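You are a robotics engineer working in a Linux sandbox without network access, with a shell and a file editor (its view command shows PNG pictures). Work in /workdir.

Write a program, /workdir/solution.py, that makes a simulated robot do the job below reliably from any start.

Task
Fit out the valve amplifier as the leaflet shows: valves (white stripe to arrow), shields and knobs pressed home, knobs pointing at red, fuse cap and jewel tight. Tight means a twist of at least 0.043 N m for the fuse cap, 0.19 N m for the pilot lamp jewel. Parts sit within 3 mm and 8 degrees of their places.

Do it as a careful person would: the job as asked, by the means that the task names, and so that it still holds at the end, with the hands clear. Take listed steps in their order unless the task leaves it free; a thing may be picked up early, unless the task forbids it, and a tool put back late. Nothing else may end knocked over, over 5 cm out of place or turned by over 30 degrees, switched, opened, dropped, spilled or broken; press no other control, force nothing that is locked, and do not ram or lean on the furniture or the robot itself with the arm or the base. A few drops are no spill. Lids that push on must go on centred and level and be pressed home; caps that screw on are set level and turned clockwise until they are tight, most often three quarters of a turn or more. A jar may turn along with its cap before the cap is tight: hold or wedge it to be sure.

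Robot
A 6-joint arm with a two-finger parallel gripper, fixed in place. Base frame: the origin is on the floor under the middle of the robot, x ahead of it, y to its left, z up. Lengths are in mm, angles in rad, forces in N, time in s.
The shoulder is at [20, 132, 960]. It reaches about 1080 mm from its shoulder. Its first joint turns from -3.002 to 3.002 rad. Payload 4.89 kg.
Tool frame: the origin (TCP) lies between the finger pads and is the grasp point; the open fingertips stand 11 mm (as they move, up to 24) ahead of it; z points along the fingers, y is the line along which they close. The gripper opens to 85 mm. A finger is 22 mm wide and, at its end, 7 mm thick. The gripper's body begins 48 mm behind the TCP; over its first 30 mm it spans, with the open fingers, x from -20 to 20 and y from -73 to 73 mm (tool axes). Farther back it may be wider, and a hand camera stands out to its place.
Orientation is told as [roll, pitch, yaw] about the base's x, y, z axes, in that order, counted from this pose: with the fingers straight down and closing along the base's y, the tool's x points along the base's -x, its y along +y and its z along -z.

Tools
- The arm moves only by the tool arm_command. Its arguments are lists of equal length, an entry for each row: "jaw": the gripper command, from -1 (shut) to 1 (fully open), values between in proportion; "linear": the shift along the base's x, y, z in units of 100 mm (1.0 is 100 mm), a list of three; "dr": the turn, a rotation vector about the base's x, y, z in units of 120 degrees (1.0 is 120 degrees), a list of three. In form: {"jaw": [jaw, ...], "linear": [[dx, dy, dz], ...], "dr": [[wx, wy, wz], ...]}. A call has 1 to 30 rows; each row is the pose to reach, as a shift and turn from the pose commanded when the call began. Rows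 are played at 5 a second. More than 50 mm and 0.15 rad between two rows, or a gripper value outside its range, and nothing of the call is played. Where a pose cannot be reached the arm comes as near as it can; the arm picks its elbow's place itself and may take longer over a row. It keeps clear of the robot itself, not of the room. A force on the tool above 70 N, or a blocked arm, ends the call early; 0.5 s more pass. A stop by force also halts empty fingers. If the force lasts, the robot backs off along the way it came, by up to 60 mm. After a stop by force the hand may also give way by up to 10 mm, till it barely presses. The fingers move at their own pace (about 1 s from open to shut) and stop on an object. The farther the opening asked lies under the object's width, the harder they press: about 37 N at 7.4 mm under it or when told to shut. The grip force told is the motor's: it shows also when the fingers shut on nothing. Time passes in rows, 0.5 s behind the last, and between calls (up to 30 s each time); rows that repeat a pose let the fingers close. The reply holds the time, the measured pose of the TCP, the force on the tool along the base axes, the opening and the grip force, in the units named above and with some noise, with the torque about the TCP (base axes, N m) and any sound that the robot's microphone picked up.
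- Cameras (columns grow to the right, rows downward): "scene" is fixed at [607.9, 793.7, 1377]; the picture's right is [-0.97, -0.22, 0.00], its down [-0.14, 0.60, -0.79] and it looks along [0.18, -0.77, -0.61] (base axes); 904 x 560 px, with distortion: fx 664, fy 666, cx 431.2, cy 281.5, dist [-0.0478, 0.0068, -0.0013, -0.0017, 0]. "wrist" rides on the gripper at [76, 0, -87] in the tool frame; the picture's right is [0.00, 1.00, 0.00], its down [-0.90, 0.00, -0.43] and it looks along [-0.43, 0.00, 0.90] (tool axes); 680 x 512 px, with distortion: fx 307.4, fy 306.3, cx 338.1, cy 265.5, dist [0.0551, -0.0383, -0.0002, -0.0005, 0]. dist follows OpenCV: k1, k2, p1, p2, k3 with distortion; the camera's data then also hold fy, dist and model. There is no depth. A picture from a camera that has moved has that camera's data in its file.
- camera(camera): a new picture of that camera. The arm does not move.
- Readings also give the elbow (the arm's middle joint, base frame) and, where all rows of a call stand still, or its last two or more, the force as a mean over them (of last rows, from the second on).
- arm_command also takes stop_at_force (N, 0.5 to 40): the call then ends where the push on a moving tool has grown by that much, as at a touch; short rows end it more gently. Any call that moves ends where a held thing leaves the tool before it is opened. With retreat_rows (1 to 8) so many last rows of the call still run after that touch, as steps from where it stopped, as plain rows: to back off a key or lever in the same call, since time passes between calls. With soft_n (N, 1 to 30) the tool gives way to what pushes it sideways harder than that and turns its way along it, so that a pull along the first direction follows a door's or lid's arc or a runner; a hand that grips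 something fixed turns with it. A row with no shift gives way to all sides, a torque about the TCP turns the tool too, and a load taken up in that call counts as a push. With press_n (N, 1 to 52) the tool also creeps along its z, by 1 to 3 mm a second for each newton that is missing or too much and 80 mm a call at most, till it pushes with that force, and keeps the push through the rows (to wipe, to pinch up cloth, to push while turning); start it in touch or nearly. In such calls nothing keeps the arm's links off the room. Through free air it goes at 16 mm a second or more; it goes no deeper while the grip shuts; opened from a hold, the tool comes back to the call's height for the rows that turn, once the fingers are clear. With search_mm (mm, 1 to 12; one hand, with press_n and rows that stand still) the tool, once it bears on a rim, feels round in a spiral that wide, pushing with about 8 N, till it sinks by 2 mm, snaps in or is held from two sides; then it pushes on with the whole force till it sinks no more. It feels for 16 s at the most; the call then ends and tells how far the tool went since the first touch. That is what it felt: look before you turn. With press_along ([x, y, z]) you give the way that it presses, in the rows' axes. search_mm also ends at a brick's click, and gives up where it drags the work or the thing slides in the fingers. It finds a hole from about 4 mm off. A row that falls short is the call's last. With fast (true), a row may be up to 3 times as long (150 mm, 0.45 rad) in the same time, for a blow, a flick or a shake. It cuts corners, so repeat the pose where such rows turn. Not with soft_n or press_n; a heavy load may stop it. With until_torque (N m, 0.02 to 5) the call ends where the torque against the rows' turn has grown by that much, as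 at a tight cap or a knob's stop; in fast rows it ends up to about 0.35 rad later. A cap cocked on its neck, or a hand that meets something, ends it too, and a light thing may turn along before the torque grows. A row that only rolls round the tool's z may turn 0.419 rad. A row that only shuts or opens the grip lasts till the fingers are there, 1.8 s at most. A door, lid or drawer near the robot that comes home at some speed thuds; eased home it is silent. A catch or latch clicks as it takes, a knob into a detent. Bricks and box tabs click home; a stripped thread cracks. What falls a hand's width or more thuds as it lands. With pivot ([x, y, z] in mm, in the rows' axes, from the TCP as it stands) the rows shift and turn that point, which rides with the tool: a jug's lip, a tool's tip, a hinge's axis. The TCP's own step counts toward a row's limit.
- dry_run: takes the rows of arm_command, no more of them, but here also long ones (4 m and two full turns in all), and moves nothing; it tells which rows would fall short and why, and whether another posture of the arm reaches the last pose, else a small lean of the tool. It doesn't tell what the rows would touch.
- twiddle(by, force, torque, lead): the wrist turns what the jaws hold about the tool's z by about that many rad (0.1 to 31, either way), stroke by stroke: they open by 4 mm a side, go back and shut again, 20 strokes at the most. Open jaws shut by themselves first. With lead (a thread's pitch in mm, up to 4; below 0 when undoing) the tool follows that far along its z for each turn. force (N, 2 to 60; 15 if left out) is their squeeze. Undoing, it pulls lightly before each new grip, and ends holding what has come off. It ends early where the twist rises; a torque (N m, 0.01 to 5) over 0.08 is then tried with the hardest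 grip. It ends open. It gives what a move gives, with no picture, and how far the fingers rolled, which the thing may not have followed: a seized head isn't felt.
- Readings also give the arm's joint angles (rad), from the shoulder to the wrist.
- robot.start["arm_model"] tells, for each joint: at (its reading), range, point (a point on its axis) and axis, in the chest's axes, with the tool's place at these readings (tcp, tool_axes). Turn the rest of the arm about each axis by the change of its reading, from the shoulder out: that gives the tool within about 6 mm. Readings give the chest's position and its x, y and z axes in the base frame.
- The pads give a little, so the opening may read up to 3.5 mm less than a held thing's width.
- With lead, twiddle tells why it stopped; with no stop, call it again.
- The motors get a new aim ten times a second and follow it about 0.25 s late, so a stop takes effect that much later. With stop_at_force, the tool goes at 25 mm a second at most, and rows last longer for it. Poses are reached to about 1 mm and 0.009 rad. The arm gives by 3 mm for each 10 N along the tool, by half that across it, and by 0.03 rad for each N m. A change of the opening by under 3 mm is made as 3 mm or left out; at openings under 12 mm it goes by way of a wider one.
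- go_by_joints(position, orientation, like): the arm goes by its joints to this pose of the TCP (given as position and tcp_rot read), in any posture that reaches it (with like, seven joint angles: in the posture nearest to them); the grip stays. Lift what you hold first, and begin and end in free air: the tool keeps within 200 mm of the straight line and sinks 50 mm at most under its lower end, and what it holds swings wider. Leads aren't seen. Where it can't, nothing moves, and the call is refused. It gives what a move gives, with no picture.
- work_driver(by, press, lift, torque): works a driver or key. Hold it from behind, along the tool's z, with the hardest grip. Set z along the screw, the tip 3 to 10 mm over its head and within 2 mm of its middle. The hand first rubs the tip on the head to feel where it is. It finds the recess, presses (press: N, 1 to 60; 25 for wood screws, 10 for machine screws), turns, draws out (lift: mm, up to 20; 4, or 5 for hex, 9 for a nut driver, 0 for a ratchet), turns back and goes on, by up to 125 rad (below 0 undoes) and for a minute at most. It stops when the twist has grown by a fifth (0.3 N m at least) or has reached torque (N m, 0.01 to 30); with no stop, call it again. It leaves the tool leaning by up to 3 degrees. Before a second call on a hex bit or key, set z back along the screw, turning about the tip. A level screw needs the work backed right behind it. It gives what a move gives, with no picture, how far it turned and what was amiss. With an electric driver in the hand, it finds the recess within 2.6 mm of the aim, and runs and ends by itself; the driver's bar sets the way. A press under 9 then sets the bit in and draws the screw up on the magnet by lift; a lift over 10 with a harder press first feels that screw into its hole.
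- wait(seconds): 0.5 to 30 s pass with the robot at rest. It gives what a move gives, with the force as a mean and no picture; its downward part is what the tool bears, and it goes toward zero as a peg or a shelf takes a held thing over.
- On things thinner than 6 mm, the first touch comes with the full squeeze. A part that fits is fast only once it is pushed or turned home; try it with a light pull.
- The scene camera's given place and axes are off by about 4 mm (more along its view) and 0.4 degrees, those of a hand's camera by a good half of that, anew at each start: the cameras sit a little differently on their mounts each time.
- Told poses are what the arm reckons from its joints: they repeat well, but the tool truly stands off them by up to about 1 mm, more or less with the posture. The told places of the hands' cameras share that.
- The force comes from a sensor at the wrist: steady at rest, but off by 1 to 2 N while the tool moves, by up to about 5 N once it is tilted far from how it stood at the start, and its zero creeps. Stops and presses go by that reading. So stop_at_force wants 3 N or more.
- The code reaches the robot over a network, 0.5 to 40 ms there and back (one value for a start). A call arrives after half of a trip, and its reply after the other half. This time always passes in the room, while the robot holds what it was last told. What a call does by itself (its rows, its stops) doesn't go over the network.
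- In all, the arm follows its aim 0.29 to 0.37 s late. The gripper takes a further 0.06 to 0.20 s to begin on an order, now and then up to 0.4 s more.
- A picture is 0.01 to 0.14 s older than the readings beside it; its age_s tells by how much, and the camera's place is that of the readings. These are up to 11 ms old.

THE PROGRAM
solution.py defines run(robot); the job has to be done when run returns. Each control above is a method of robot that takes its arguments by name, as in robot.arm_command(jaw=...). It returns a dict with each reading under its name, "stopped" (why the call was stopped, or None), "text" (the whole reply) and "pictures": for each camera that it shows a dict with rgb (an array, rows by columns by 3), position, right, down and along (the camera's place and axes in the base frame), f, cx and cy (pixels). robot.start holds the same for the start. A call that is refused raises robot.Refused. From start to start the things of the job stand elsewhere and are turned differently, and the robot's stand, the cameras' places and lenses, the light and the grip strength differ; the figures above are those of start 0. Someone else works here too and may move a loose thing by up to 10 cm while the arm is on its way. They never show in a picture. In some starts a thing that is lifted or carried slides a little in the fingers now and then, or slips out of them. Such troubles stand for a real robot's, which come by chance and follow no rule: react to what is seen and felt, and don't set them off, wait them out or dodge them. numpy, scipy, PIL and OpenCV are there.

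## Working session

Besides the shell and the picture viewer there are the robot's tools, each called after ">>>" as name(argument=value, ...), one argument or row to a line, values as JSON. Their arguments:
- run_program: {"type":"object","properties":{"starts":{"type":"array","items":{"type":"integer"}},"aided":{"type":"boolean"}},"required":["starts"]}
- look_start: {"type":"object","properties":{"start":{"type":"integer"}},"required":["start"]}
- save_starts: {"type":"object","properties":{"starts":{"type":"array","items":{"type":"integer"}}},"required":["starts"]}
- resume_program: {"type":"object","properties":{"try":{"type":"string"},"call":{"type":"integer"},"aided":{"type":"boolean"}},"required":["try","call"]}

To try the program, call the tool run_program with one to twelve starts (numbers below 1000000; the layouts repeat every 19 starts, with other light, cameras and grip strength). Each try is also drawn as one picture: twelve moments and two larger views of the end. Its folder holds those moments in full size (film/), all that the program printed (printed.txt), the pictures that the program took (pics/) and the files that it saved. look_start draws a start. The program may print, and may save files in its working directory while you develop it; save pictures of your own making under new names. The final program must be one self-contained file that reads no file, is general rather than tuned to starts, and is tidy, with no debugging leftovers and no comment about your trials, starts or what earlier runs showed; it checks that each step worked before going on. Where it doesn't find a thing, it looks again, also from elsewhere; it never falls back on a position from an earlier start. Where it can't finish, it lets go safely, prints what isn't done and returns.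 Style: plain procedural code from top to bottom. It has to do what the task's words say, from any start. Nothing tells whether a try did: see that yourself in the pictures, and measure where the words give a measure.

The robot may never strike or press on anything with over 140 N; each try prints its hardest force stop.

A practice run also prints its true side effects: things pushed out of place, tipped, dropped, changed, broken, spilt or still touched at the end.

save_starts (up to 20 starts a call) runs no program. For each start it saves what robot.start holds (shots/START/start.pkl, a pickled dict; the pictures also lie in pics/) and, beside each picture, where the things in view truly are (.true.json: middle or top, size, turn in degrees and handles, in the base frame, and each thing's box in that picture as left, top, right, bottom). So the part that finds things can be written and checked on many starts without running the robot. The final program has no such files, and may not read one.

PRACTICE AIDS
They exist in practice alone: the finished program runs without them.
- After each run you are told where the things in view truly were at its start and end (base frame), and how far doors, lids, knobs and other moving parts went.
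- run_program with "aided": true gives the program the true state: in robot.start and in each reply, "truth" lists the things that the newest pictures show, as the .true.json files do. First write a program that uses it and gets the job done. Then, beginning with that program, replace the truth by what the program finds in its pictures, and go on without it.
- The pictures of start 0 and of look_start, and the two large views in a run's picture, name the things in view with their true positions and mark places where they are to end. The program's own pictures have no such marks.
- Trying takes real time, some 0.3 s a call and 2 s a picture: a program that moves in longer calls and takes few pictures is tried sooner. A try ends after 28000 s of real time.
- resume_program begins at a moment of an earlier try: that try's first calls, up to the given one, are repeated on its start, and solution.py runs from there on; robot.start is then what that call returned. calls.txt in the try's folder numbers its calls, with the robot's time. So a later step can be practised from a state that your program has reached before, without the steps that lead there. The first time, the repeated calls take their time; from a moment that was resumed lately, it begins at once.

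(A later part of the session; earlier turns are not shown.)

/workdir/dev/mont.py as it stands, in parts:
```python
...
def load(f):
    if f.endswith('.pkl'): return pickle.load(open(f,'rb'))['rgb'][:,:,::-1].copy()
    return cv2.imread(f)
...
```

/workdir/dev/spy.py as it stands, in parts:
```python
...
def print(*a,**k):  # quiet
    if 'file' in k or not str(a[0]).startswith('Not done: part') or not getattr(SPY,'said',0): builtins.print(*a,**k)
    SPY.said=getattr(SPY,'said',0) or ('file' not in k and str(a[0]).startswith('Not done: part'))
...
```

>>> run_program(
  starts=[162,163,164,165,166,167,168,169,170],
)

```text
start 162: the program ran to its end; ended at 1453 s after 631 calls; force stops 0; side effects: none; picture: runs/043_start162/film.png
truly, at the start (base frame, mm): amplifier chassis middle [985.0, 148.0, 801.0], turned 90.0 degrees; mains fuse middle [697.0, 188.0, 760.0], turned -97.0 degrees; preamp valve middle [889.0, 373.0, 774.0], turned -157.0 degrees; preamp valve middle [762.0, 150.0, 781.0], turned -125.0 degrees; valve shield middle [766.0, 70.0, 773.0], turned -96.0 degrees; valve shield middle [832.0, -32.0, 773.0], turned -128.0 degrees; power valve middle [752.0, 459.0, 755.0], turned 54.0 degrees; power valve middle [762.0, 210.0, 790.0], turned -50.0 degrees; rectifier valve middle [847.0, 269.0, 758.0], turned 59.0 degrees; fuse cap middle [834.0, 29.0, 748.0], turned -52.0 degrees; pilot lamp jewel middle [754.0, 12.0, 748.0], turned -108.0 degrees; pointer knob middle [784.0, 534.0, 748.0], turned -170.0 degrees; pointer knob middle [689.0, 330.0, 748.0], turned -158.0 degrees; pointer knob middle [688.0, 266.0, 748.0], turned -32.0 degrees; fuse block middle [697.0, 188.0, 748.0], turned -97.0 degrees
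truly, at the end (base frame, mm): amplifier chassis middle [967.0, 144.0, 801.0], turned 89.0 degrees; preamp valve middle [965.0, -1.0, 821.0], turned 90.0 degrees; preamp valve middle [966.0, 69.0, 821.0], turned 89.0 degrees; valve shield middle [965.0, 69.0, 829.0], turned -168.0 degrees; valve shield middle [964.0, -1.0, 829.0], turned -131.0 degrees; power valve middle [968.0, 204.0, 830.0], turned 90.0 degrees; power valve middle [967.0, 139.0, 830.0], turned 90.0 degrees; rectifier valve middle [969.0, 279.0, 837.0], turned 89.0 degrees; fuse cap middle [1029.0, 278.0, 816.0], turned -11.0 degrees; pilot lamp jewel middle [1028.0, 208.0, 807.0], turned -80.0 degrees; pointer knob middle [1022.0, 3.0, 807.0], turned 88.0 degrees; pointer knob middle [1023.0, 68.0, 807.0], turned 90.0 degrees; pointer knob middle [1024.0, 133.0, 807.0], turned 88.0 degrees; fuse block middle [697.0, 188.0, 748.0], turned -97.0 degrees; valve block middle [762.0, 270.0, 750.0], turned -90.0 degrees

start 163: the program ran to its end; ended at 1655 s after 716 calls; force stops 0; side effects: none; picture: runs/043_start163/film.png
truly, at the start (base frame, mm): amplifier chassis middle [931.0, 341.0, 801.0], turned 87.0 degrees; mains fuse middle [642.0, 195.0, 760.0], turned -97.0 degrees; preamp valve middle [771.0, 236.0, 774.0], turned -6.0 degrees; preamp valve middle [739.0, 71.0, 755.0], turned 178.0 degrees; valve shield middle [818.0, 108.0, 773.0], turned 62.0 degrees; valve shield middle [805.0, 8.0, 773.0], turned -162.0 degrees; power valve middle [620.0, 386.0, 755.0], turned 88.0 degrees; power valve middle [712.0, 210.0, 790.0], turned -50.0 degrees; rectifier valve middle [712.0, 270.0, 797.0], turned -115.0 degrees; fuse cap middle [720.0, -14.0,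 748.0], turned -128.0 degrees; pilot lamp jewel middle [671.0, -8.0, 748.0], turned -83.0 degrees; pointer knob middle [783.0, 376.0, 748.0], turned 104.0 degrees; pointer knob middle [645.0, 443.0, 748.0], turned 56.0 degrees; pointer knob middle [627.0, 307.0, 748.0], turned -32.0 degrees
truly, at the end (base frame, mm): amplifier chassis middle [910.0, 335.0, 801.0], turned 85.0 degrees; preamp valve middle [899.0, 190.0, 821.0], turned 84.0 degrees; preamp valve middle [905.0, 260.0, 821.0], turned 85.0 degrees; valve shield middle [904.0, 260.0, 829.0], turned 86.0 degrees; valve shield middle [899.0, 190.0, 829.0], turned -147.0 degrees; power valve middle [911.0, 330.0, 830.0], turned 86.0 degrees; power valve middle [916.0, 395.0, 830.0], turned 86.0 degrees; rectifier valve middle [922.0, 469.0, 837.0], turned 84.0 degrees; fuse cap middle [981.0, 464.0, 816.0], turned -113.0 degrees; pilot lamp jewel middle [975.0, 395.0, 806.0], turned -78.0 degrees; pointer knob middle [961.0, 255.0, 807.0], turned 86.0 degrees; pointer knob middle [956.0, 191.0, 807.0], turned 84.0 degrees; pointer knob middle [967.0, 320.0, 807.0], turned 85.0 degrees; valve block middle [682.0, 273.0, 750.0], turned -96.0 degrees; fuse block middle [630.0, 196.0, 748.0], turned -96.0 degrees; white patch lead middle [705.0, 600.0, 743.0]

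start 164: the program ran to its end; ended at 1293 s after 551 calls; force stops 0; side effects: none; picture: runs/043_start164/film.png
truly, at the start (base frame, mm): amplifier chassis middle [794.0, 271.0, 801.0], turned 87.0 degrees; mains fuse middle [522.0, 211.0, 760.0], turned -90.0 degrees; preamp valve middle [615.0, 406.0, 781.0], turned -67.0 degrees; preamp valve middle [663.0, 203.0, 765.0], turned -99.0 degrees; valve shield middle [658.0, 19.0, 773.0], turned -91.0 degrees; valve shield middle [547.0, -9.0, 773.0], turned -167.0 degrees; power valve middle [619.0, 554.0, 755.0], turned 171.0 degrees; power valve middle [611.0, 286.0, 790.0], turned -52.0 degrees; rectifier valve middle [671.0, 343.0, 782.0], turned -26.0 degrees; fuse cap middle [528.0, 152.0, 748.0], turned -58.0 degrees; pilot lamp jewel middle [583.0, 119.0, 748.0], turned 158.0 degrees; pointer knob middle [560.0, 539.0, 748.0], turned -44.0 degrees; pointer knob middle [531.0, 390.0, 748.0], turned -118.0 degrees; pointer knob middle [547.0, 297.0, 748.0], turned -32.0 degrees
truly, at the end (base frame, mm): amplifier chassis middle [794.0, 271.0, 801.0], turned 87.0 degrees; valve shield middle [787.0, 126.0, 829.0], turned -81.0 degrees; valve shield middle [790.0, 196.0, 829.0], turned -61.0 degrees; power valve middle [797.0, 331.0, 830.0], turned 87.0 degrees; power valve middle [794.0, 266.0, 830.0], turned 87.0 degrees; rectifier valve middle [801.0, 406.0, 837.0], turned 88.0 degrees; fuse cap middle [860.0, 403.0, 816.0], turned -114.0 degrees; pilot lamp jewel middle [857.0, 333.0, 807.0], turned 160.0 degrees; pointer knob middle [850.0, 258.0, 807.0], turned 88.0 degrees; pointer knob middle [844.0, 128.0, 807.0], turned 89.0 degrees; pointer knob middle [847.0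, 193.0, 807.0], turned 86.0 degrees; fuse block middle [522.0, 211.0, 748.0], turned -90.0 degrees; valve block middle [613.0, 346.0, 750.0], turned -92.0 degrees

start 165: the program ran to its end; ended at 1038 s after 477 calls; force stops 0; side effects: none; picture: runs/043_start165/film.png
truly, at the start (base frame, mm): amplifier chassis middle [923.0, 206.0, 801.0], turned -95.0 degrees; mains fuse middle [693.0, 239.0, 760.0], turned -93.0 degrees; preamp valve middle [762.0, 380.0, 781.0], turned -65.0 degrees; preamp valve middle [762.0, 200.0, 781.0], turned -125.0 degrees; valve shield middle [736.0, 99.0, 773.0], turned -10.0 degrees; valve shield middle [839.0, -124.0, 773.0], turned 92.0 degrees; power valve middle [863.0, 502.0, 755.0], turned 162.0 degrees; power valve middle [762.0, 260.0, 790.0], turned -50.0 degrees; rectifier valve middle [762.0, 320.0, 797.0], turned -115.0 degrees; fuse cap middle [705.0, 148.0, 748.0], turned -100.0 degrees; pilot lamp jewel middle [772.0, -4.0, 748.0], turned -49.0 degrees; pointer knob middle [766.0, 546.0, 748.0], turned -3.0 degrees; pointer knob middle [690.0, 444.0, 748.0], turned 26.0 degrees; pointer knob middle [671.0, 339.0, 748.0], turned -30.0 degrees
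truly, at the end (base frame, mm): amplifier chassis middle [923.0, 206.0, 801.0], turned -95.0 degrees; preamp valve middle [937.0, 350.0, 821.0], turned -96.0 degrees; preamp valve middle [930.0, 280.0, 821.0], turned -96.0 degrees; valve shield middle [930.0, 280.0, 829.0], turned 45.0 degrees; valve shield middle [936.0, 350.0, 829.0], turned 140.0 degrees; power valve middle [918.0, 146.0, 830.0], turned -95.0 degrees; power valve middle [924.0, 210.0, 830.0], turned -95.0 degrees; rectifier valve middle [911.0, 71.0, 837.0], turned -95.0 degrees; fuse cap middle [851.0, 77.0, 816.0], turned -95.0 degrees; pilot lamp jewel middle [857.0, 146.0, 806.0], turned -45.0 degrees; pointer knob middle [873.0, 285.0, 807.0], turned -97.0 degrees; pointer knob middle [867.0, 221.0, 807.0], turned -94.0 degrees; pointer knob middle [879.0, 350.0, 807.0], turned -97.0 degrees; fuse block middle [693.0, 239.0, 748.0], turned -93.0 degrees; valve block middle [762.0, 320.0, 750.0], turned -90.0 degrees

start 166: the program ran to its end; ended at 1296 s after 582 calls; force stops 0; side effects: none; picture: runs/043_start166/film.png
truly, at the start (base frame, mm): amplifier chassis middle [878.0, 291.0, 801.0], turned 94.0 degrees; mains fuse middle [570.0, 263.0, 760.0], turned -92.0 degrees; preamp valve middle [688.0, 379.0, 781.0], turned -76.0 degrees; preamp valve middle [654.0, 202.0, 781.0], turned -136.0 degrees; valve shield middle [738.0, 46.0, 773.0], turned -54.0 degrees; valve shield middle [658.0, 12.0, 773.0], turned -84.0 degrees; power valve middle [764.0, 546.0, 755.0], turned -127.0 degrees; power valve middle [665.0, 261.0, 790.0], turned -61.0 degrees; rectifier valve middle [677.0, 320.0, 797.0], turned -126.0 degrees; fuse cap middle [575.0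, 179.0, 748.0], turned -68.0 degrees; pilot lamp jewel middle [572.0, 105.0, 748.0], turned -68.0 degrees; pointer knob middle [650.0, 553.0, 748.0], turned -109.0 degrees; pointer knob middle [574.0, 464.0, 748.0], turned 151.0 degrees; pointer knob middle [582.0, 359.0, 748.0], turned 141.0 degrees; fuse block middle [570.0, 263.0, 748.0], turned -92.0 degrees
truly, at the end (base frame, mm): amplifier chassis middle [865.0, 288.0, 801.0], turned 93.0 degrees; valve shield middle [869.0, 213.0, 829.0], turned 40.0 degrees; valve shield middle [873.0, 143.0, 829.0], turned -80.0 degrees; power valve middle [862.0, 348.0, 830.0], turned 94.0 degrees; power valve middle [866.0, 283.0, 830.0], turned 93.0 degrees; rectifier valve middle [857.0, 423.0, 837.0], turned 94.0 degrees; fuse cap middle [917.0, 426.0, 816.0], turned -65.0 degrees; pilot lamp jewel middle [921.0, 357.0, 807.0], turned -48.0 degrees; pointer knob middle [922.0, 281.0, 807.0], turned 95.0 degrees; pointer knob middle [926.0, 217.0, 807.0], turned 93.0 degrees; pointer knob middle [930.0, 152.0, 807.0], turned 93.0 degrees; fuse block middle [570.0, 263.0, 748.0], turned -92.0 degrees; valve block middle [677.0, 320.0, 750.0], turned -101.0 degrees

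start 167: the program ran to its end; ended at 1048 s after 487 calls; force stops 0; side effects: none; picture: runs/043_start167/film.png
truly, at the start (base frame, mm): amplifier chassis middle [808.0, 172.0, 801.0], turned -84.0 degrees; mains fuse middle [539.0, 250.0, 760.0], turned -102.0 degrees; preamp valve middle [678.0, 417.0, 774.0], turned -130.0 degrees; preamp valve middle [612.0, 200.0, 781.0], turned -125.0 degrees; valve shield middle [654.0, 75.0, 773.0], turned -64.0 degrees; valve shield middle [639.0, -27.0, 773.0], turned -37.0 degrees; power valve middle [749.0, 435.0, 755.0], turned -139.0 degrees; power valve middle [612.0, 260.0, 790.0], turned -50.0 degrees; rectifier valve middle [612.0, 320.0, 797.0], turned -115.0 degrees; fuse cap middle [538.0, 180.0, 748.0], turned 8.0 degrees; pilot lamp jewel middle [586.0, 127.0, 748.0], turned 154.0 degrees; pointer knob middle [587.0, 512.0, 748.0], turned 159.0 degrees; pointer knob middle [546.0, 461.0, 748.0], turned -152.0 degrees; pointer knob middle [528.0, 382.0, 748.0], turned -24.0 degrees; fuse block middle [539.0, 250.0, 748.0], turned -102.0 degrees; white patch lead middle [605.0, 650.0, 743.0]
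truly, at the end (base frame, mm): amplifier chassis middle [808.0, 172.0, 801.0], turned -84.0 degrees; preamp valve middle [794.0, 316.0, 821.0], turned -85.0 degrees; valve shield middle [800.0, 246.0, 829.0], turned 28.0 degrees; valve shield middle [794.0, 316.0, 829.0], turned -2.0 degrees; power valve middle [814.0, 112.0, 830.0], turned -85.0 degrees; power valve middle [807.0, 177.0, 830.0], turned -84.0 degrees; rectifier valve middle [821.0, 37.0, 837.0], turned -84.0 degrees; fuse cap middle [761.0, 31.0, 816.0], turned -7.0 degrees; pilot lamp jewel middle [754.0, 101.0, 806.0], turned 110.0 degrees; pointer knob middle [743.0, 241.0, 807.0], turned -85.0 degrees; pointer knob middle [750.0, 176.0, 807.0], turned -85.0 degrees; pointer knob middle [737.0, 305.0, 807.0], turned -83.0 degrees; fuse block middle [539.0, 250.0, 748.0], turned -102.0 degrees; valve block middle [612.0, 320.0, 750.0], turned -90.0 degrees

start 168: the program ran to its end; ended at 1027 s after 469 calls; force stops 0; side effects: none; picture: runs/043_start168/film.png
truly, at the start (base frame, mm): amplifier chassis middle [937.0, 299.0, 801.0], turned -86.0 degrees; mains fuse middle [676.0, 188.0, 760.0], turned -90.0 degrees; preamp valve middle [762.0, 330.0, 781.0], turned -65.0 degrees; preamp valve middle [762.0, 150.0, 781.0], turned -125.0 degrees; valve shield middle [861.0, 46.0, 773.0], turned 6.0 degrees; valve shield middle [840.0, -43.0, 773.0], turned -18.0 degrees; power valve middle [785.0, 482.0, 755.0], turned -169.0 degrees; power valve middle [762.0, 210.0, 790.0], turned -50.0 degrees; rectifier valve middle [762.0, 270.0, 797.0], turned -115.0 degrees; fuse cap middle [801.0, 36.0, 748.0], turned 48.0 degrees; pilot lamp jewel middle [696.0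, -7.0, 748.0], turned 150.0 degrees; pointer knob middle [679.0, 388.0, 748.0], turned -17.0 degrees; pointer knob middle [683.0, 311.0, 748.0], turned -128.0 degrees; pointer knob middle [680.0, 248.0, 748.0], turned -108.0 degrees; fuse block middle [676.0, 188.0, 748.0], turned -90.0 degrees; valve block middle [762.0, 270.0, 750.0], turned -90.0 degrees
truly, at the end (base frame, mm): amplifier chassis middle [937.0, 299.0, 801.0], turned -86.0 degrees; preamp valve middle [932.0, 373.0, 821.0], turned -87.0 degrees; preamp valve middle [927.0, 443.0, 821.0], turned -86.0 degrees; valve shield middle [932.0, 373.0, 829.0], turned 34.0 degrees; valve shield middle [927.0, 443.0, 829.0], turned 26.0 degrees; power valve middle [942.0, 239.0, 830.0], turned -86.0 degrees; power valve middle [937.0, 304.0, 830.0], turned -87.0 degrees; rectifier valve middle [947.0, 164.0, 837.0], turned -86.0 degrees; fuse cap middle [887.0, 160.0, 816.0], turned 52.0 degrees; pilot lamp jewel middle [882.0, 230.0, 807.0], turned 122.0 degrees; pointer knob middle [870.0, 434.0, 807.0], turned -86.0 degrees; pointer knob middle [875.0, 369.0, 807.0], turned -86.0 degrees; pointer knob middle [879.0, 305.0, 807.0], turned -85.0 degrees; valve block middle [762.0, 270.0, 750.0], turned -90.0 degrees; fuse block middle [676.0, 188.0, 748.0], turned -90.0 degrees; white patch lead middle [755.0, 600.0, 743.0]

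start 169: the program ran to its end; ended at 1184 s after 528 calls; force stops 0; side effects: none; picture: runs/043_start169/film.png
truly, at the start (base frame, mm): amplifier chassis middle [831.0, 330.0, 801.0], turned 92.0 degrees; mains fuse middle [524.0, 249.0, 760.0], turned -78.0 degrees; preamp valve middle [614.0, 411.0, 781.0], turned -55.0 degrees; preamp valve middle [643.0, 233.0, 781.0], turned -115.0 degrees; valve shield middle [627.0, 88.0, 773.0], turned -17.0 degrees; valve shield middle [580.0, 12.0, 773.0], turned -171.0 degrees; power valve middle [687.0, 480.0, 755.0], turned 104.0 degrees; power valve middle [633.0, 292.0, 790.0], turned -40.0 degrees; rectifier valve middle [623.0, 351.0, 797.0], turned -105.0 degrees; fuse cap middle [614.0, 168.0, 748.0], turned -14.0 degrees; pilot lamp jewel middle [549.0, 79.0, 748.0], turned 16.0 degrees; pointer knob middle [625.0, 560.0, 748.0], turned 151.0 degrees; pointer knob middle [525.0, 396.0, 748.0], turned -134.0 degrees; pointer knob middle [505.0, 328.0, 748.0], turned 69.0 degrees; fuse block middle [524.0, 249.0, 748.0], turned -78.0 degrees; valve block middle [623.0, 351.0, 750.0], turned -80.0 degrees
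truly, at the end (base frame, mm): amplifier chassis middle [831.0, 330.0, 801.0], turned 92.0 degrees; valve shield middle [833.0, 255.0, 829.0], turned 64.0 degrees; valve shield middle [835.0, 185.0, 829.0], turned -145.0 degrees; power valve middle [830.0, 390.0, 830.0], turned 93.0 degrees; power valve middle [831.0, 325.0, 830.0], turned 92.0 degrees; rectifier valve middle [828.0, 465.0, 837.0], turned 91.0 degrees; fuse cap middle [887.0, 467.0, 816.0], turned -51.0 degrees; pilot lamp jewel middle [889.0, 397.0, 807.0], turned 41.0 degrees; pointer knob middle [890.0, 257.0, 807.0], turned 91.0 degrees; pointer knob middle [888.0, 322.0, 807.0], turned 91.0 degrees; pointer knob middle [892.0, 192.0, 807.0], turned 91.0 degrees; valve block middle [623.0, 351.0, 750.0], turned -80.0 degrees; fuse block middle [524.0, 249.0, 748.0], turned -78.0 degrees; white patch lead middle [605.0, 650.0, 743.0]; white patch plug middle [724.0, 626.0, 747.0], turned -90.0 degrees

start 170: the program ran to its end; ended at 1082 s after 486 calls; force stops 0; side effects: none; picture: runs/043_start170/film.png
truly, at the start (base frame, mm): amplifier chassis middle [888.0, 7.0, 801.0], turned -90.0 degrees; mains fuse middle [622.0, 62.0, 760.0], turned -83.0 degrees; preamp valve middle [706.0, 183.0, 781.0], turned -65.0 degrees; preamp valve middle [706.0, 3.0, 781.0], turned -125.0 degrees; valve shield middle [705.0, -79.0, 773.0], turned -85.0 degrees; valve shield middle [779.0, -219.0, 773.0], turned 18.0 degrees; power valve middle [841.0, 357.0, 755.0], turned -19.0 degrees; power valve middle [706.0, 63.0, 790.0], turned -50.0 degrees; rectifier valve middle [706.0, 123.0, 797.0], turned -115.0 degrees; fuse cap middle [615.0, -59.0, 748.0], turned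 -76.0 degrees; pilot lamp jewel middle [662.0, -147.0, 748.0], turned 163.0 degrees; pointer knob middle [764.0, 298.0, 748.0], turned 28.0 degrees; pointer knob middle [623.0, 246.0, 748.0], turned -118.0 degrees; pointer knob middle [634.0, 148.0, 748.0], turned -15.0 degrees
truly, at the end (base frame, mm): amplifier chassis middle [888.0, 7.0, 801.0], turned -90.0 degrees; preamp valve middle [888.0, 82.0, 821.0], turned -91.0 degrees; preamp valve middle [888.0, 152.0, 821.0], turned -91.0 degrees; valve shield middle [888.0, 152.0, 829.0], turned -53.0 degrees; valve shield middle [888.0, 82.0, 829.0], turned 8.0 degrees; power valve middle [888.0, -53.0, 830.0], turned -90.0 degrees; power valve middle [888.0, 12.0, 830.0], turned -90.0 degrees; rectifier valve middle [888.0, -128.0, 837.0], turned -90.0 degrees; fuse cap middle [828.0, -128.0, 816.0], turned -64.0 degrees; pilot lamp jewel middle [828.0, -58.0, 807.0], turned -177.0 degrees; pointer knob middle [831.0, 17.0, 807.0], turned -89.0 degrees; pointer knob middle [831.0, 147.0, 807.0], turned -90.0 degrees; pointer knob middle [831.0, 82.0, 807.0], turned -91.0 degrees; fuse block middle [622.0, 62.0, 748.0], turned -83.0 degrees; valve block middle [706.0, 123.0, 750.0], turned -90.0 degrees
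```

```bash
cd /workdir; ls runs/042_start152; cat runs/042_start15*/printed.txt | head
```

```text
calls.txt
film
film.png
pics
printed.txt
solution.py
```

```bash
cd /workdir && cat > dev/chk42.py <<'EOF'
import numpy as np
# chassis x y yaw ; then kind x y yaw
D={
152:"856 202 87|p 850 57 87|p 853 127 86|s 853 127|s 850 57|w 857 197 88|w 860 262 88|r 863 337 88|c 923 334|j 919 264|k 910 124 89|k 907 59 87|k 913 189 89",
153:"950 146 -95|s 957 221|s 964 290|w 945 86 -95|w 951 151 -95|r 938 12 -96|c 878 17|j 885 87|k 907 291 -96|k 900 226 -95|k 894 161 -96",
154:"902 35 -85|p 895 110 -85|p 889 179 -84|s 895 110|s 888 179|w 908 -25 -85|w 902 40 -84|r 915 -99 -84|c 855 -105|j 848 -35|k 844 40 -84|k 832 169 -86|k 838 104 -87",
155:"752 -364 -135|p 805 -311 -136|p 855 -262 -136|s 805 -311|s 855 -262|w 709 -406 -138|w 756 -360 -135|r 656 -458 -134|c 613 -416|j 663 -366|k 719 -316 -136|k 765 -270 -137|k 811 -224 -136",
156:"811 227 -87|p 804 372 -87|p 807 302 -88|s 803 372|s 807 302|w 811 232 -86|w 814 167 -87|r 817 92 -86|c 758 89|j 754 159|k 750 299 -87|k 746 364 -89|k 753 234 -88",
157:"843 -137 81|p 832 -211 81|p 822 -281 82|s 832 -211|s 821 -281|w 853 -78 82|w 843 -142 82|r 865 -4 82|c 923 -13|j 912 -82|k 898 -156 82|k 879 -284 82|k 889 -220 82",
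158:"927 247 -88|s 924 322|s 922 392|w 929 187 -88|w 927 252 -89|r 931 112 -89|c 870 111|j 868 181|k 867 321 -89|k 869 256 -88|k 865 386 -89",
159:"881 259 94|p 886 184 94|s 886 184|s 890 114|w 877 319 95|w 881 254 96|r 872 393 94|c 932 397|j 936 328|k 939 252 95|k 943 188 94|k 947 123 94",
160:"692 -544 -144|s 809 -458|s 752 -500|w 643 -579 -144|w 696 -541 -143|r 583 -624 -144|c 547 -575|j 604 -534|k 771 -415 -143|k 666 -492 -144|k 718 -453 -145",
161:"897 35 81|s 886 -39|s 875 -108|w 907 94 83|w 897 30 82|r 918 168 81|c 977 159|j 967 90|k 943 -48 82|k 933 -112 80|k 952 16 84",
162:"967 144 89|p 965 -1 90|p 966 69 89|s 965 69|s 964 -1|w 968 204 90|w 967 139 90|r 969 279 89|c 1029 278|j 1028 208|k 1022 3 88|k 1023 68 90|k 1024 133 88",
163:"910 335 85|p 899 190 84|p 905 260 85|s 904 260|s 899 190|w 911 330 86|w 916 395 86|r 922 469 84|c 981 464|j 975 395|k 961 255 86|k 956 191 84|k 967 320 85",
164:"794 271 87|s 787 126|s 790 196|w 797 331 87|w 794 266 87|r 801 406 88|c 860 403|j 857 333|k 850 258 88|k 844 128 89|k 847 193 86",
165:"923 206 -95|p 937 350 -96|p 930 280 -96|s 930 280|s 936 350|w 918 146 -95|w 924 210 -95|r 911 71 -95|c 851 77|j 857 146|k 873 285 -97|k 867 221 -94|k 879 350 -97",
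166:"865 288 93|s 869 213|s 873 143|w 862 348 94|w 866 283 93|r 857 423 94|c 917 426|j 921 357|k 922 281 95|k 926 217 93|k 930 152 93",
167:"808 172 -84|p 794 316 -85|s 800 246|s 794 316|w 814 112 -85|w 807 177 -84|r 821 37 -84|c 761 31|j 754 101|k 743 241 -85|k 750 176 -85|k 737 305 -83",
168:"937 299 -86|p 932 373 -87|p 927 443 -86|s 932 373|s 927 443|w 942 239 -86|w 937 304 -87|r 947 164 -86|c 887 160|j 882 230|k 870 434 -86|k 875 369 -86|k 879 305 -85",
169:"831 330 92|s 833 255|s 835 185|w 830 390 93|w 831 325 92|r 828 465 91|c 887 467|j 889 397|k 890 257 91|k 888 322 91|k 892 192 91",
170:"888 7 -90|p 888 82 -91|p 888 152 -91|s 888 152|s 888 82|w 888 -53 -90|w 888 12 -90|r 888 -128 -90|c 828 -128|j 828 -58|k 831 17 -89|k 831 147 -90|k 831 82 -91"}
P={'p':[-145,-75],'s':[-145,-75],'w':[-5,60],'r':[135],'c':[135-60j],'j':[65-60j],'k':[-140-57j,-75-57j,-10-57j]}
for s,t in D.items():
    c,*ps=t.split('|'); x,y,a=map(float,c.split()); E=[];Y=[]
    for p in ps:
        k,*v=p.split(); v=list(map(float,v)); z=(complex(*v[:2])-complex(x,y))*np.exp(-1j*np.radians(a))
        E.append(min(abs(z-q) for q in P[k]))
        if len(v)>2: Y.append(abs(v[2]-a))
    print(s,'max offset %.1f mm, max turn %.0f deg'%(max(E),max(Y)))
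EOF
python3 dev/chk42.py; ls runs/043_start164/pics | head -5; head -5 runs/043_start164/calls.txt; cat runs/043_start164/pics/$(ls runs/043_start164/pics | grep json | sed -n 5p)
```

```text
152 max offset 1.6 mm, max turn 2 deg
153 max offset 1.7 mm, max turn 1 deg
154 max offset 1.4 mm, max turn 2 deg
155 max offset 1.7 mm, max turn 3 deg
156 max offset 1.1 mm, max turn 2 deg
157 max offset 1.9 mm, max turn 1 deg
158 max offset 2.0 mm, max turn 1 deg
159 max offset 1.2 mm, max turn 2 deg
160 max offset 1.4 mm, max turn 1 deg
161 max offset 1.6 mm, max turn 3 deg
162 max offset 0.7 mm, max turn 1 deg
163 max offset 1.7 mm, max turn 1 deg
164 max offset 1.0 mm, max turn 2 deg
165 max offset 1.4 mm, max turn 2 deg
166 max offset 1.1 mm, max turn 2 deg
167 max offset 1.5 mm, max turn 1 deg
168 max offset 0.8 mm, max turn 1 deg
169 max offset 1.7 mm, max turn 1 deg
170 max offset 0.0 mm, max turn 1 deg
000_scene.json
000_scene.png
000_wrist.json
000_wrist.png
001_scene.json
1 0.0 s camera
2 10.6 s arm_command
3 12.3 s arm_command
4 12.3 s camera
5 15.9 s arm_command
{"position": [361.3, 281.9, 1000.5], "right": [0.049, 0.9988, -0.0002], "down": [0.733, -0.0359, 0.6793], "along": [0.6785, -0.0334, -0.7339], "f": 307.4, "cx": 338.1, "cy": 265.5, "fy": 306.3, "dist": [0.0551, -0.0383, -0.0002, -0.0005, 0], "model": "radial", "age_s": 0.036}
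```

View /workdir/runs/043_start163/film.png

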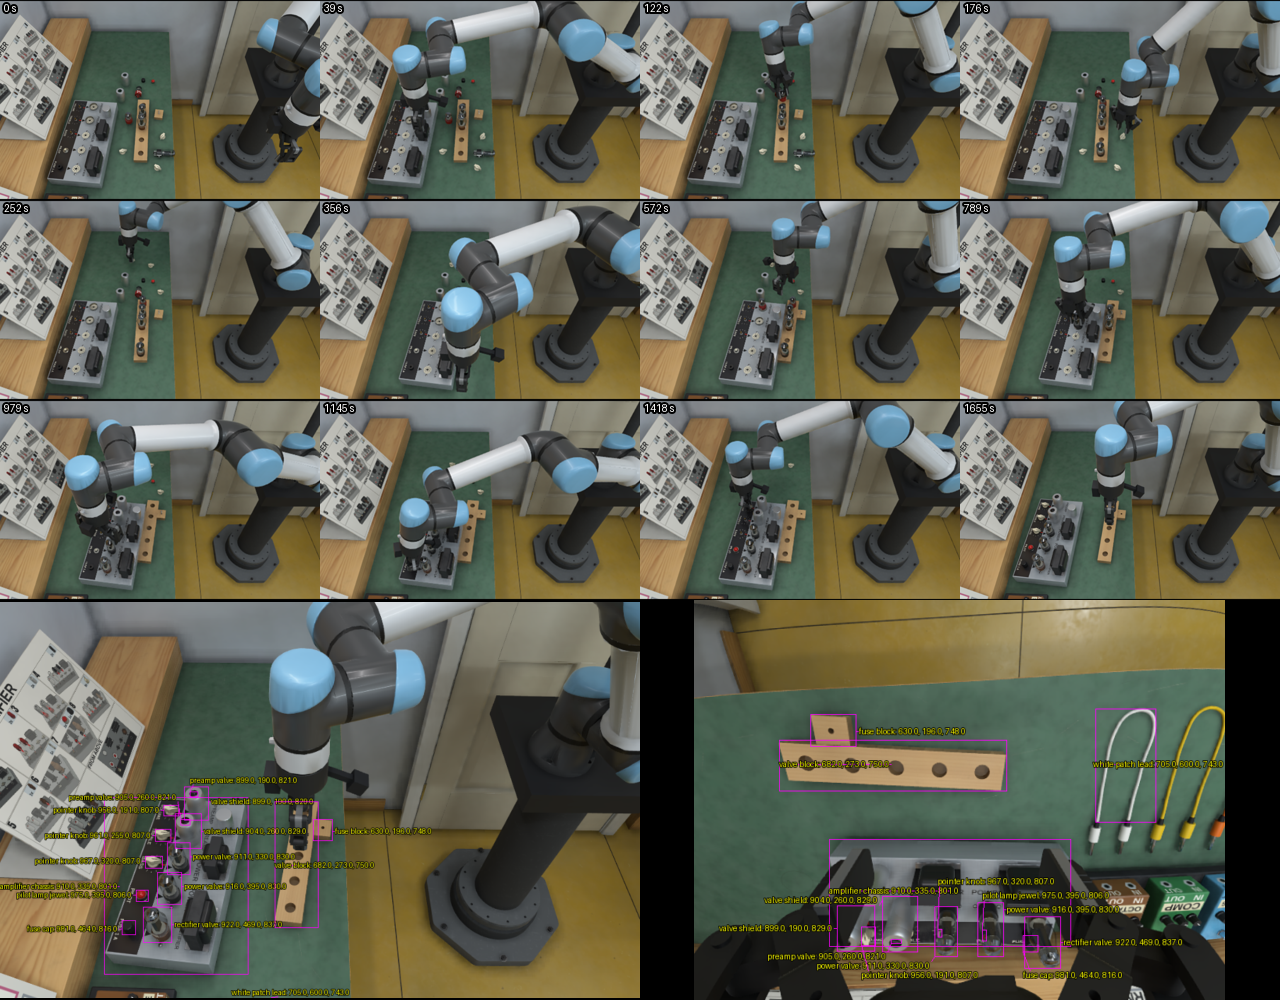

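```bash
cd /workdir && cat > dev/resurveys.py <<'EOF'
import glob,json,sys,re
for d in sorted(sum([glob.glob('runs/%s*'%a) for a in sys.argv[1:]],[])):
    fs=sorted(glob.glob(d+'/pics/*wrist.json')); s=''
    for f in fs:
        j=json.load(open(f)); z=j['position'][2]; a=j['along'][2]
        s+='L' if abs(z-1000.5)<2 and abs(a+0.734)<0.01 else 'B' if abs(z-1087)<2.5 else 'W' if 1040<z<1084 else '.'
    L=[m.start() for m in re.finditer('L',s)]
    print(d,len(fs),[(fs[i].split('/')[-1][:3],s[max(i-7,0):i]) for i in L[1:]])
EOF
python3 dev/resurveys.py 042 043
```

```text
runs/042_start152 119 [('167', 'WWWW..B')]
runs/042_start153 112 []
runs/042_start154 112 []
runs/042_start155 113 []
runs/042_start156 111 []
runs/042_start157 143 [('096', '..WWWWB'), ('255', 'WWWW..B')]
runs/042_start158 125 [('462', 'WWWW..B')]
runs/042_start159 156 [('084', 'WW....B'), ('130', 'B.....B')]
runs/042_start160 113 []
runs/042_start161 129 [('134', 'WWWW..B')]
runs/043_start162 137 [('114', '......B')]
runs/043_start163 163 [('148', '......B'), ('178', 'BBB...B'), ('726', 'WWWW..B')]
runs/043_start164 130 [('197', 'WWWW..B')]
runs/043_start165 112 []
runs/043_start166 130 [('059', '..WWWWB')]
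runs/043_start167 112 []
runs/043_start168 110 []
runs/043_start169 124 [('489', 'WWWW..B')]
runs/043_start170 114 []
```

```bash
cd /workdir && cat > dev/mont.py <<'EOF'
import glob,cv2,numpy as np
R=[('042_start152',167),('042_start157',96),('042_start157',255),('042_start158',462),('042_start161',134),('043_start163',148),('043_start163',726),('043_start164',197),('043_start169',489),('042_start159',84)]
rows=[]
for d,n in R:
    fs=sorted(glob.glob('runs/%s/pics/*wrist.png'%d)); i=[k for k,f in enumerate(fs) if int(f.split('/')[-1][:3])==n][0]
    ks=[i-7,i-6,i] if (d,n)==('042_start157',96) else [i-3,i-2,i]
    ims=[]
    for k in ks:
        im=cv2.resize(cv2.imread(fs[k]),(320,241),interpolation=cv2.INTER_AREA); cv2.putText(im,d[-3:]+' '+fs[k].split('/')[-1][:3],(4,16),0,0.55,(0,255,255),2); ims.append(im)
    rows.append(np.hstack(ims))
cv2.imwrite('/tmp/m.png',np.vstack([np.hstack(rows[i:i+2]) for i in range(0,10,2)]))
EOF
python3 dev/mont.py
```

```text
(no output)
```

View /tmp/m.png

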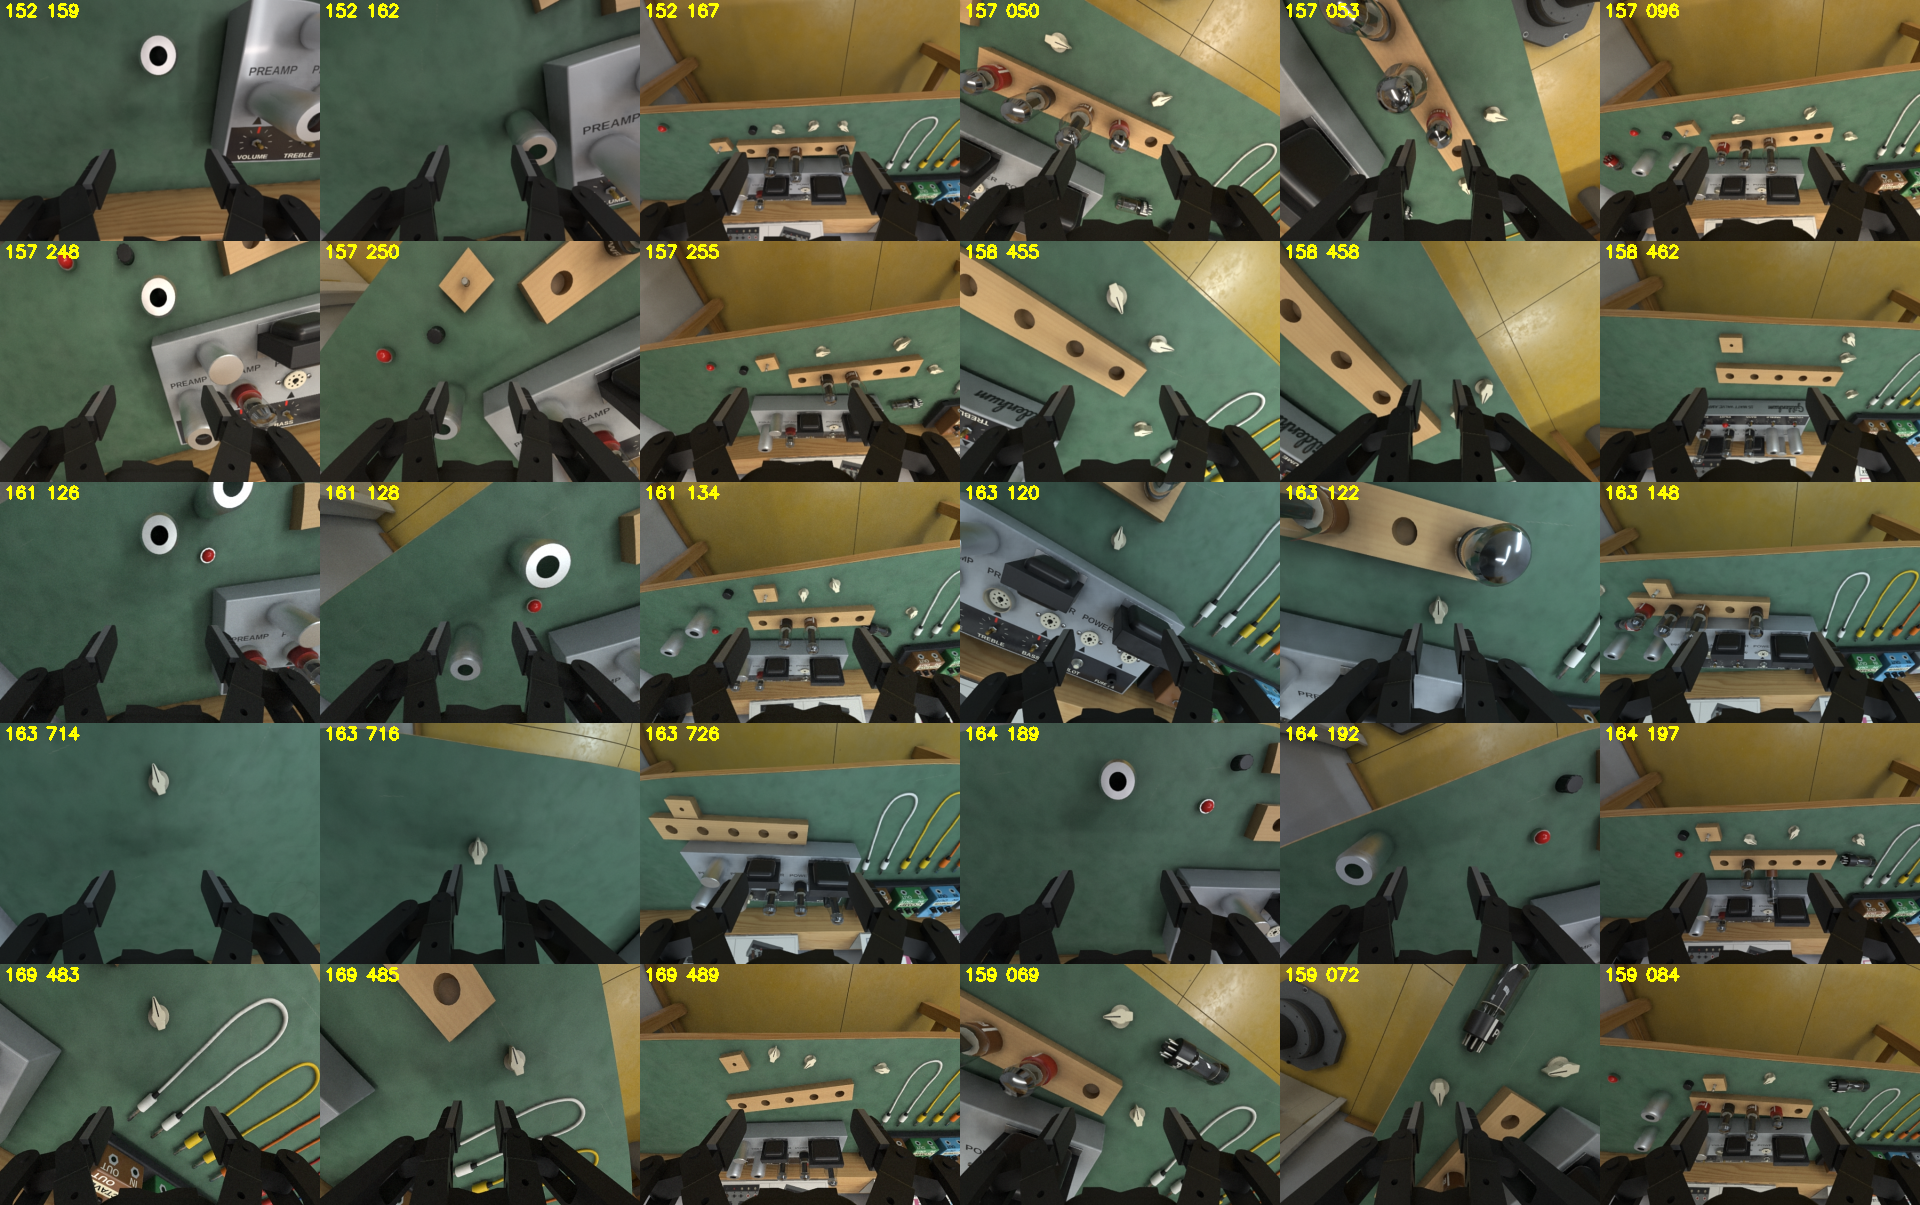

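```bash
cd /workdir && cat > dev/mont2.py <<'EOF'
import glob,cv2,numpy as np,json
R=[('042_start157',53,14),('042_start159',72,14),('043_start163',716,14)]
ims=[]
for d,n,c in R:
    fs=sorted(glob.glob('runs/%s/pics/*wrist.png'%d)); i=[k for k,f in enumerate(fs) if int(f.split('/')[-1][:3])==n][0]
    ks={53:[0,1,2,7,8,14,15,16],72:[0,1,2,6,10,11,12,13],716:[0,3,4,10,11,12,13,14]}[n]
    for k in ks:
        k=min(i+k,len(fs)-1)
        im=cv2.resize(cv2.imread(fs[k]),(400,301),interpolation=cv2.INTER_AREA); cv2.putText(im,d[-3:]+' '+fs[k].split('/')[-1][:3],(4,16),0,0.55,(0,255,255),2); ims.append(im)
        print(fs[k][-30:],json.load(open(fs[k][:-3]+'json'))['position'])
cv2.imwrite('/tmp/m.png',np.vstack([np.hstack(ims[i:i+4]) for i in range(0,24,4)]))
EOF
python3 dev/mont2.py; sed -n 44,85p runs/042_start157/calls.txt | tr '\n' ';'
```

```text
42_start157/pics/053_wrist.png [625.7, -36.8, 936.0]
42_start157/pics/066_wrist.png [903.9, -26.7, 1062.4]
42_start157/pics/069_wrist.png [770.0, -25.5, 1071.2]
42_start157/pics/099_wrist.png [442.5, -286.0, 1086.2]
42_start157/pics/101_wrist.png [610.4, -312.7, 1087.0]
42_start157/pics/115_wrist.png [662.9, -150.5, 962.7]
42_start157/pics/117_wrist.png [573.9, -92.0, 966.4]
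42_start157/pics/119_wrist.png [615.9, -103.4, 943.1]
42_start159/pics/072_wrist.png [631.6, 443.3, 900.0]
42_start159/pics/081_wrist.png [546.1, 526.6, 1086.3]
42_start159/pics/084_wrist.png [472.6, 257.1, 1000.6]
42_start159/pics/093_wrist.png [661.9, 504.6, 1086.8]
42_start159/pics/103_wrist.png [710.6, 119.4, 927.3]
42_start159/pics/105_wrist.png [634.4, 119.8, 897.9]
42_start159/pics/128_wrist.png [581.6, 429.7, 1086.5]
42_start159/pics/130_wrist.png [507.3, 161.1, 1000.3]
43_start163/pics/716_wrist.png [610.4, -131.3, 900.5]
43_start163/pics/728_wrist.png [602.1, 150.2, 1086.9]
43_start163/pics/730_wrist.png [771.7, 141.5, 1086.7]
43_start163/pics/742_wrist.png [616.3, -38.5, 922.2]
43_start163/pics/746_wrist.png [783.6, -38.0, 923.4]
43_start163/pics/749_wrist.png [700.0, -37.6, 923.9]
43_start163/pics/751_wrist.png [625.2, -46.7, 900.9]
43_start163/pics/758_wrist.png [794.3, 336.2, 944.8]
44 100.5 s arm_command;45 101.9 s arm_command;46 103.3 s arm_command;47 108.2 s arm_command;48 111.6 s arm_command;49 113.0 s arm_command;50 114.2 s arm_command;51 117.6 s arm_command;52 117.6 s camera;53 122.5 s arm_command;54 123.2 s arm_command;55 123.3 s camera;56 126.1 s arm_command;57 126.1 s camera;58 130.9 s arm_command;59 131.7 s arm_command;60 131.7 s camera;61 142.9 s arm_command;62 147.7 s arm_command;63 148.6 s arm_command;64 151.0 s arm_command;65 152.4 s arm_command;66 153.8 s arm_command;67 158.7 s arm_command;68 160.3 s arm_command;69 161.3 s arm_command;70 164.3 s arm_command;71 165.2 s arm_command;72 166.4 s arm_command;73 172.1 s arm_command;74 174.6 s arm_command;75 174.6 s camera;76 178.1 s arm_command;77 178.1 s camera;78 181.5 s arm_command;79 181.5 s camera;80 184.1 s arm_command;81 184.2 s camera;82 187.2 s arm_command;83 187.2 s camera;84 190.2 s arm_command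;85 190.2 s camera;
```

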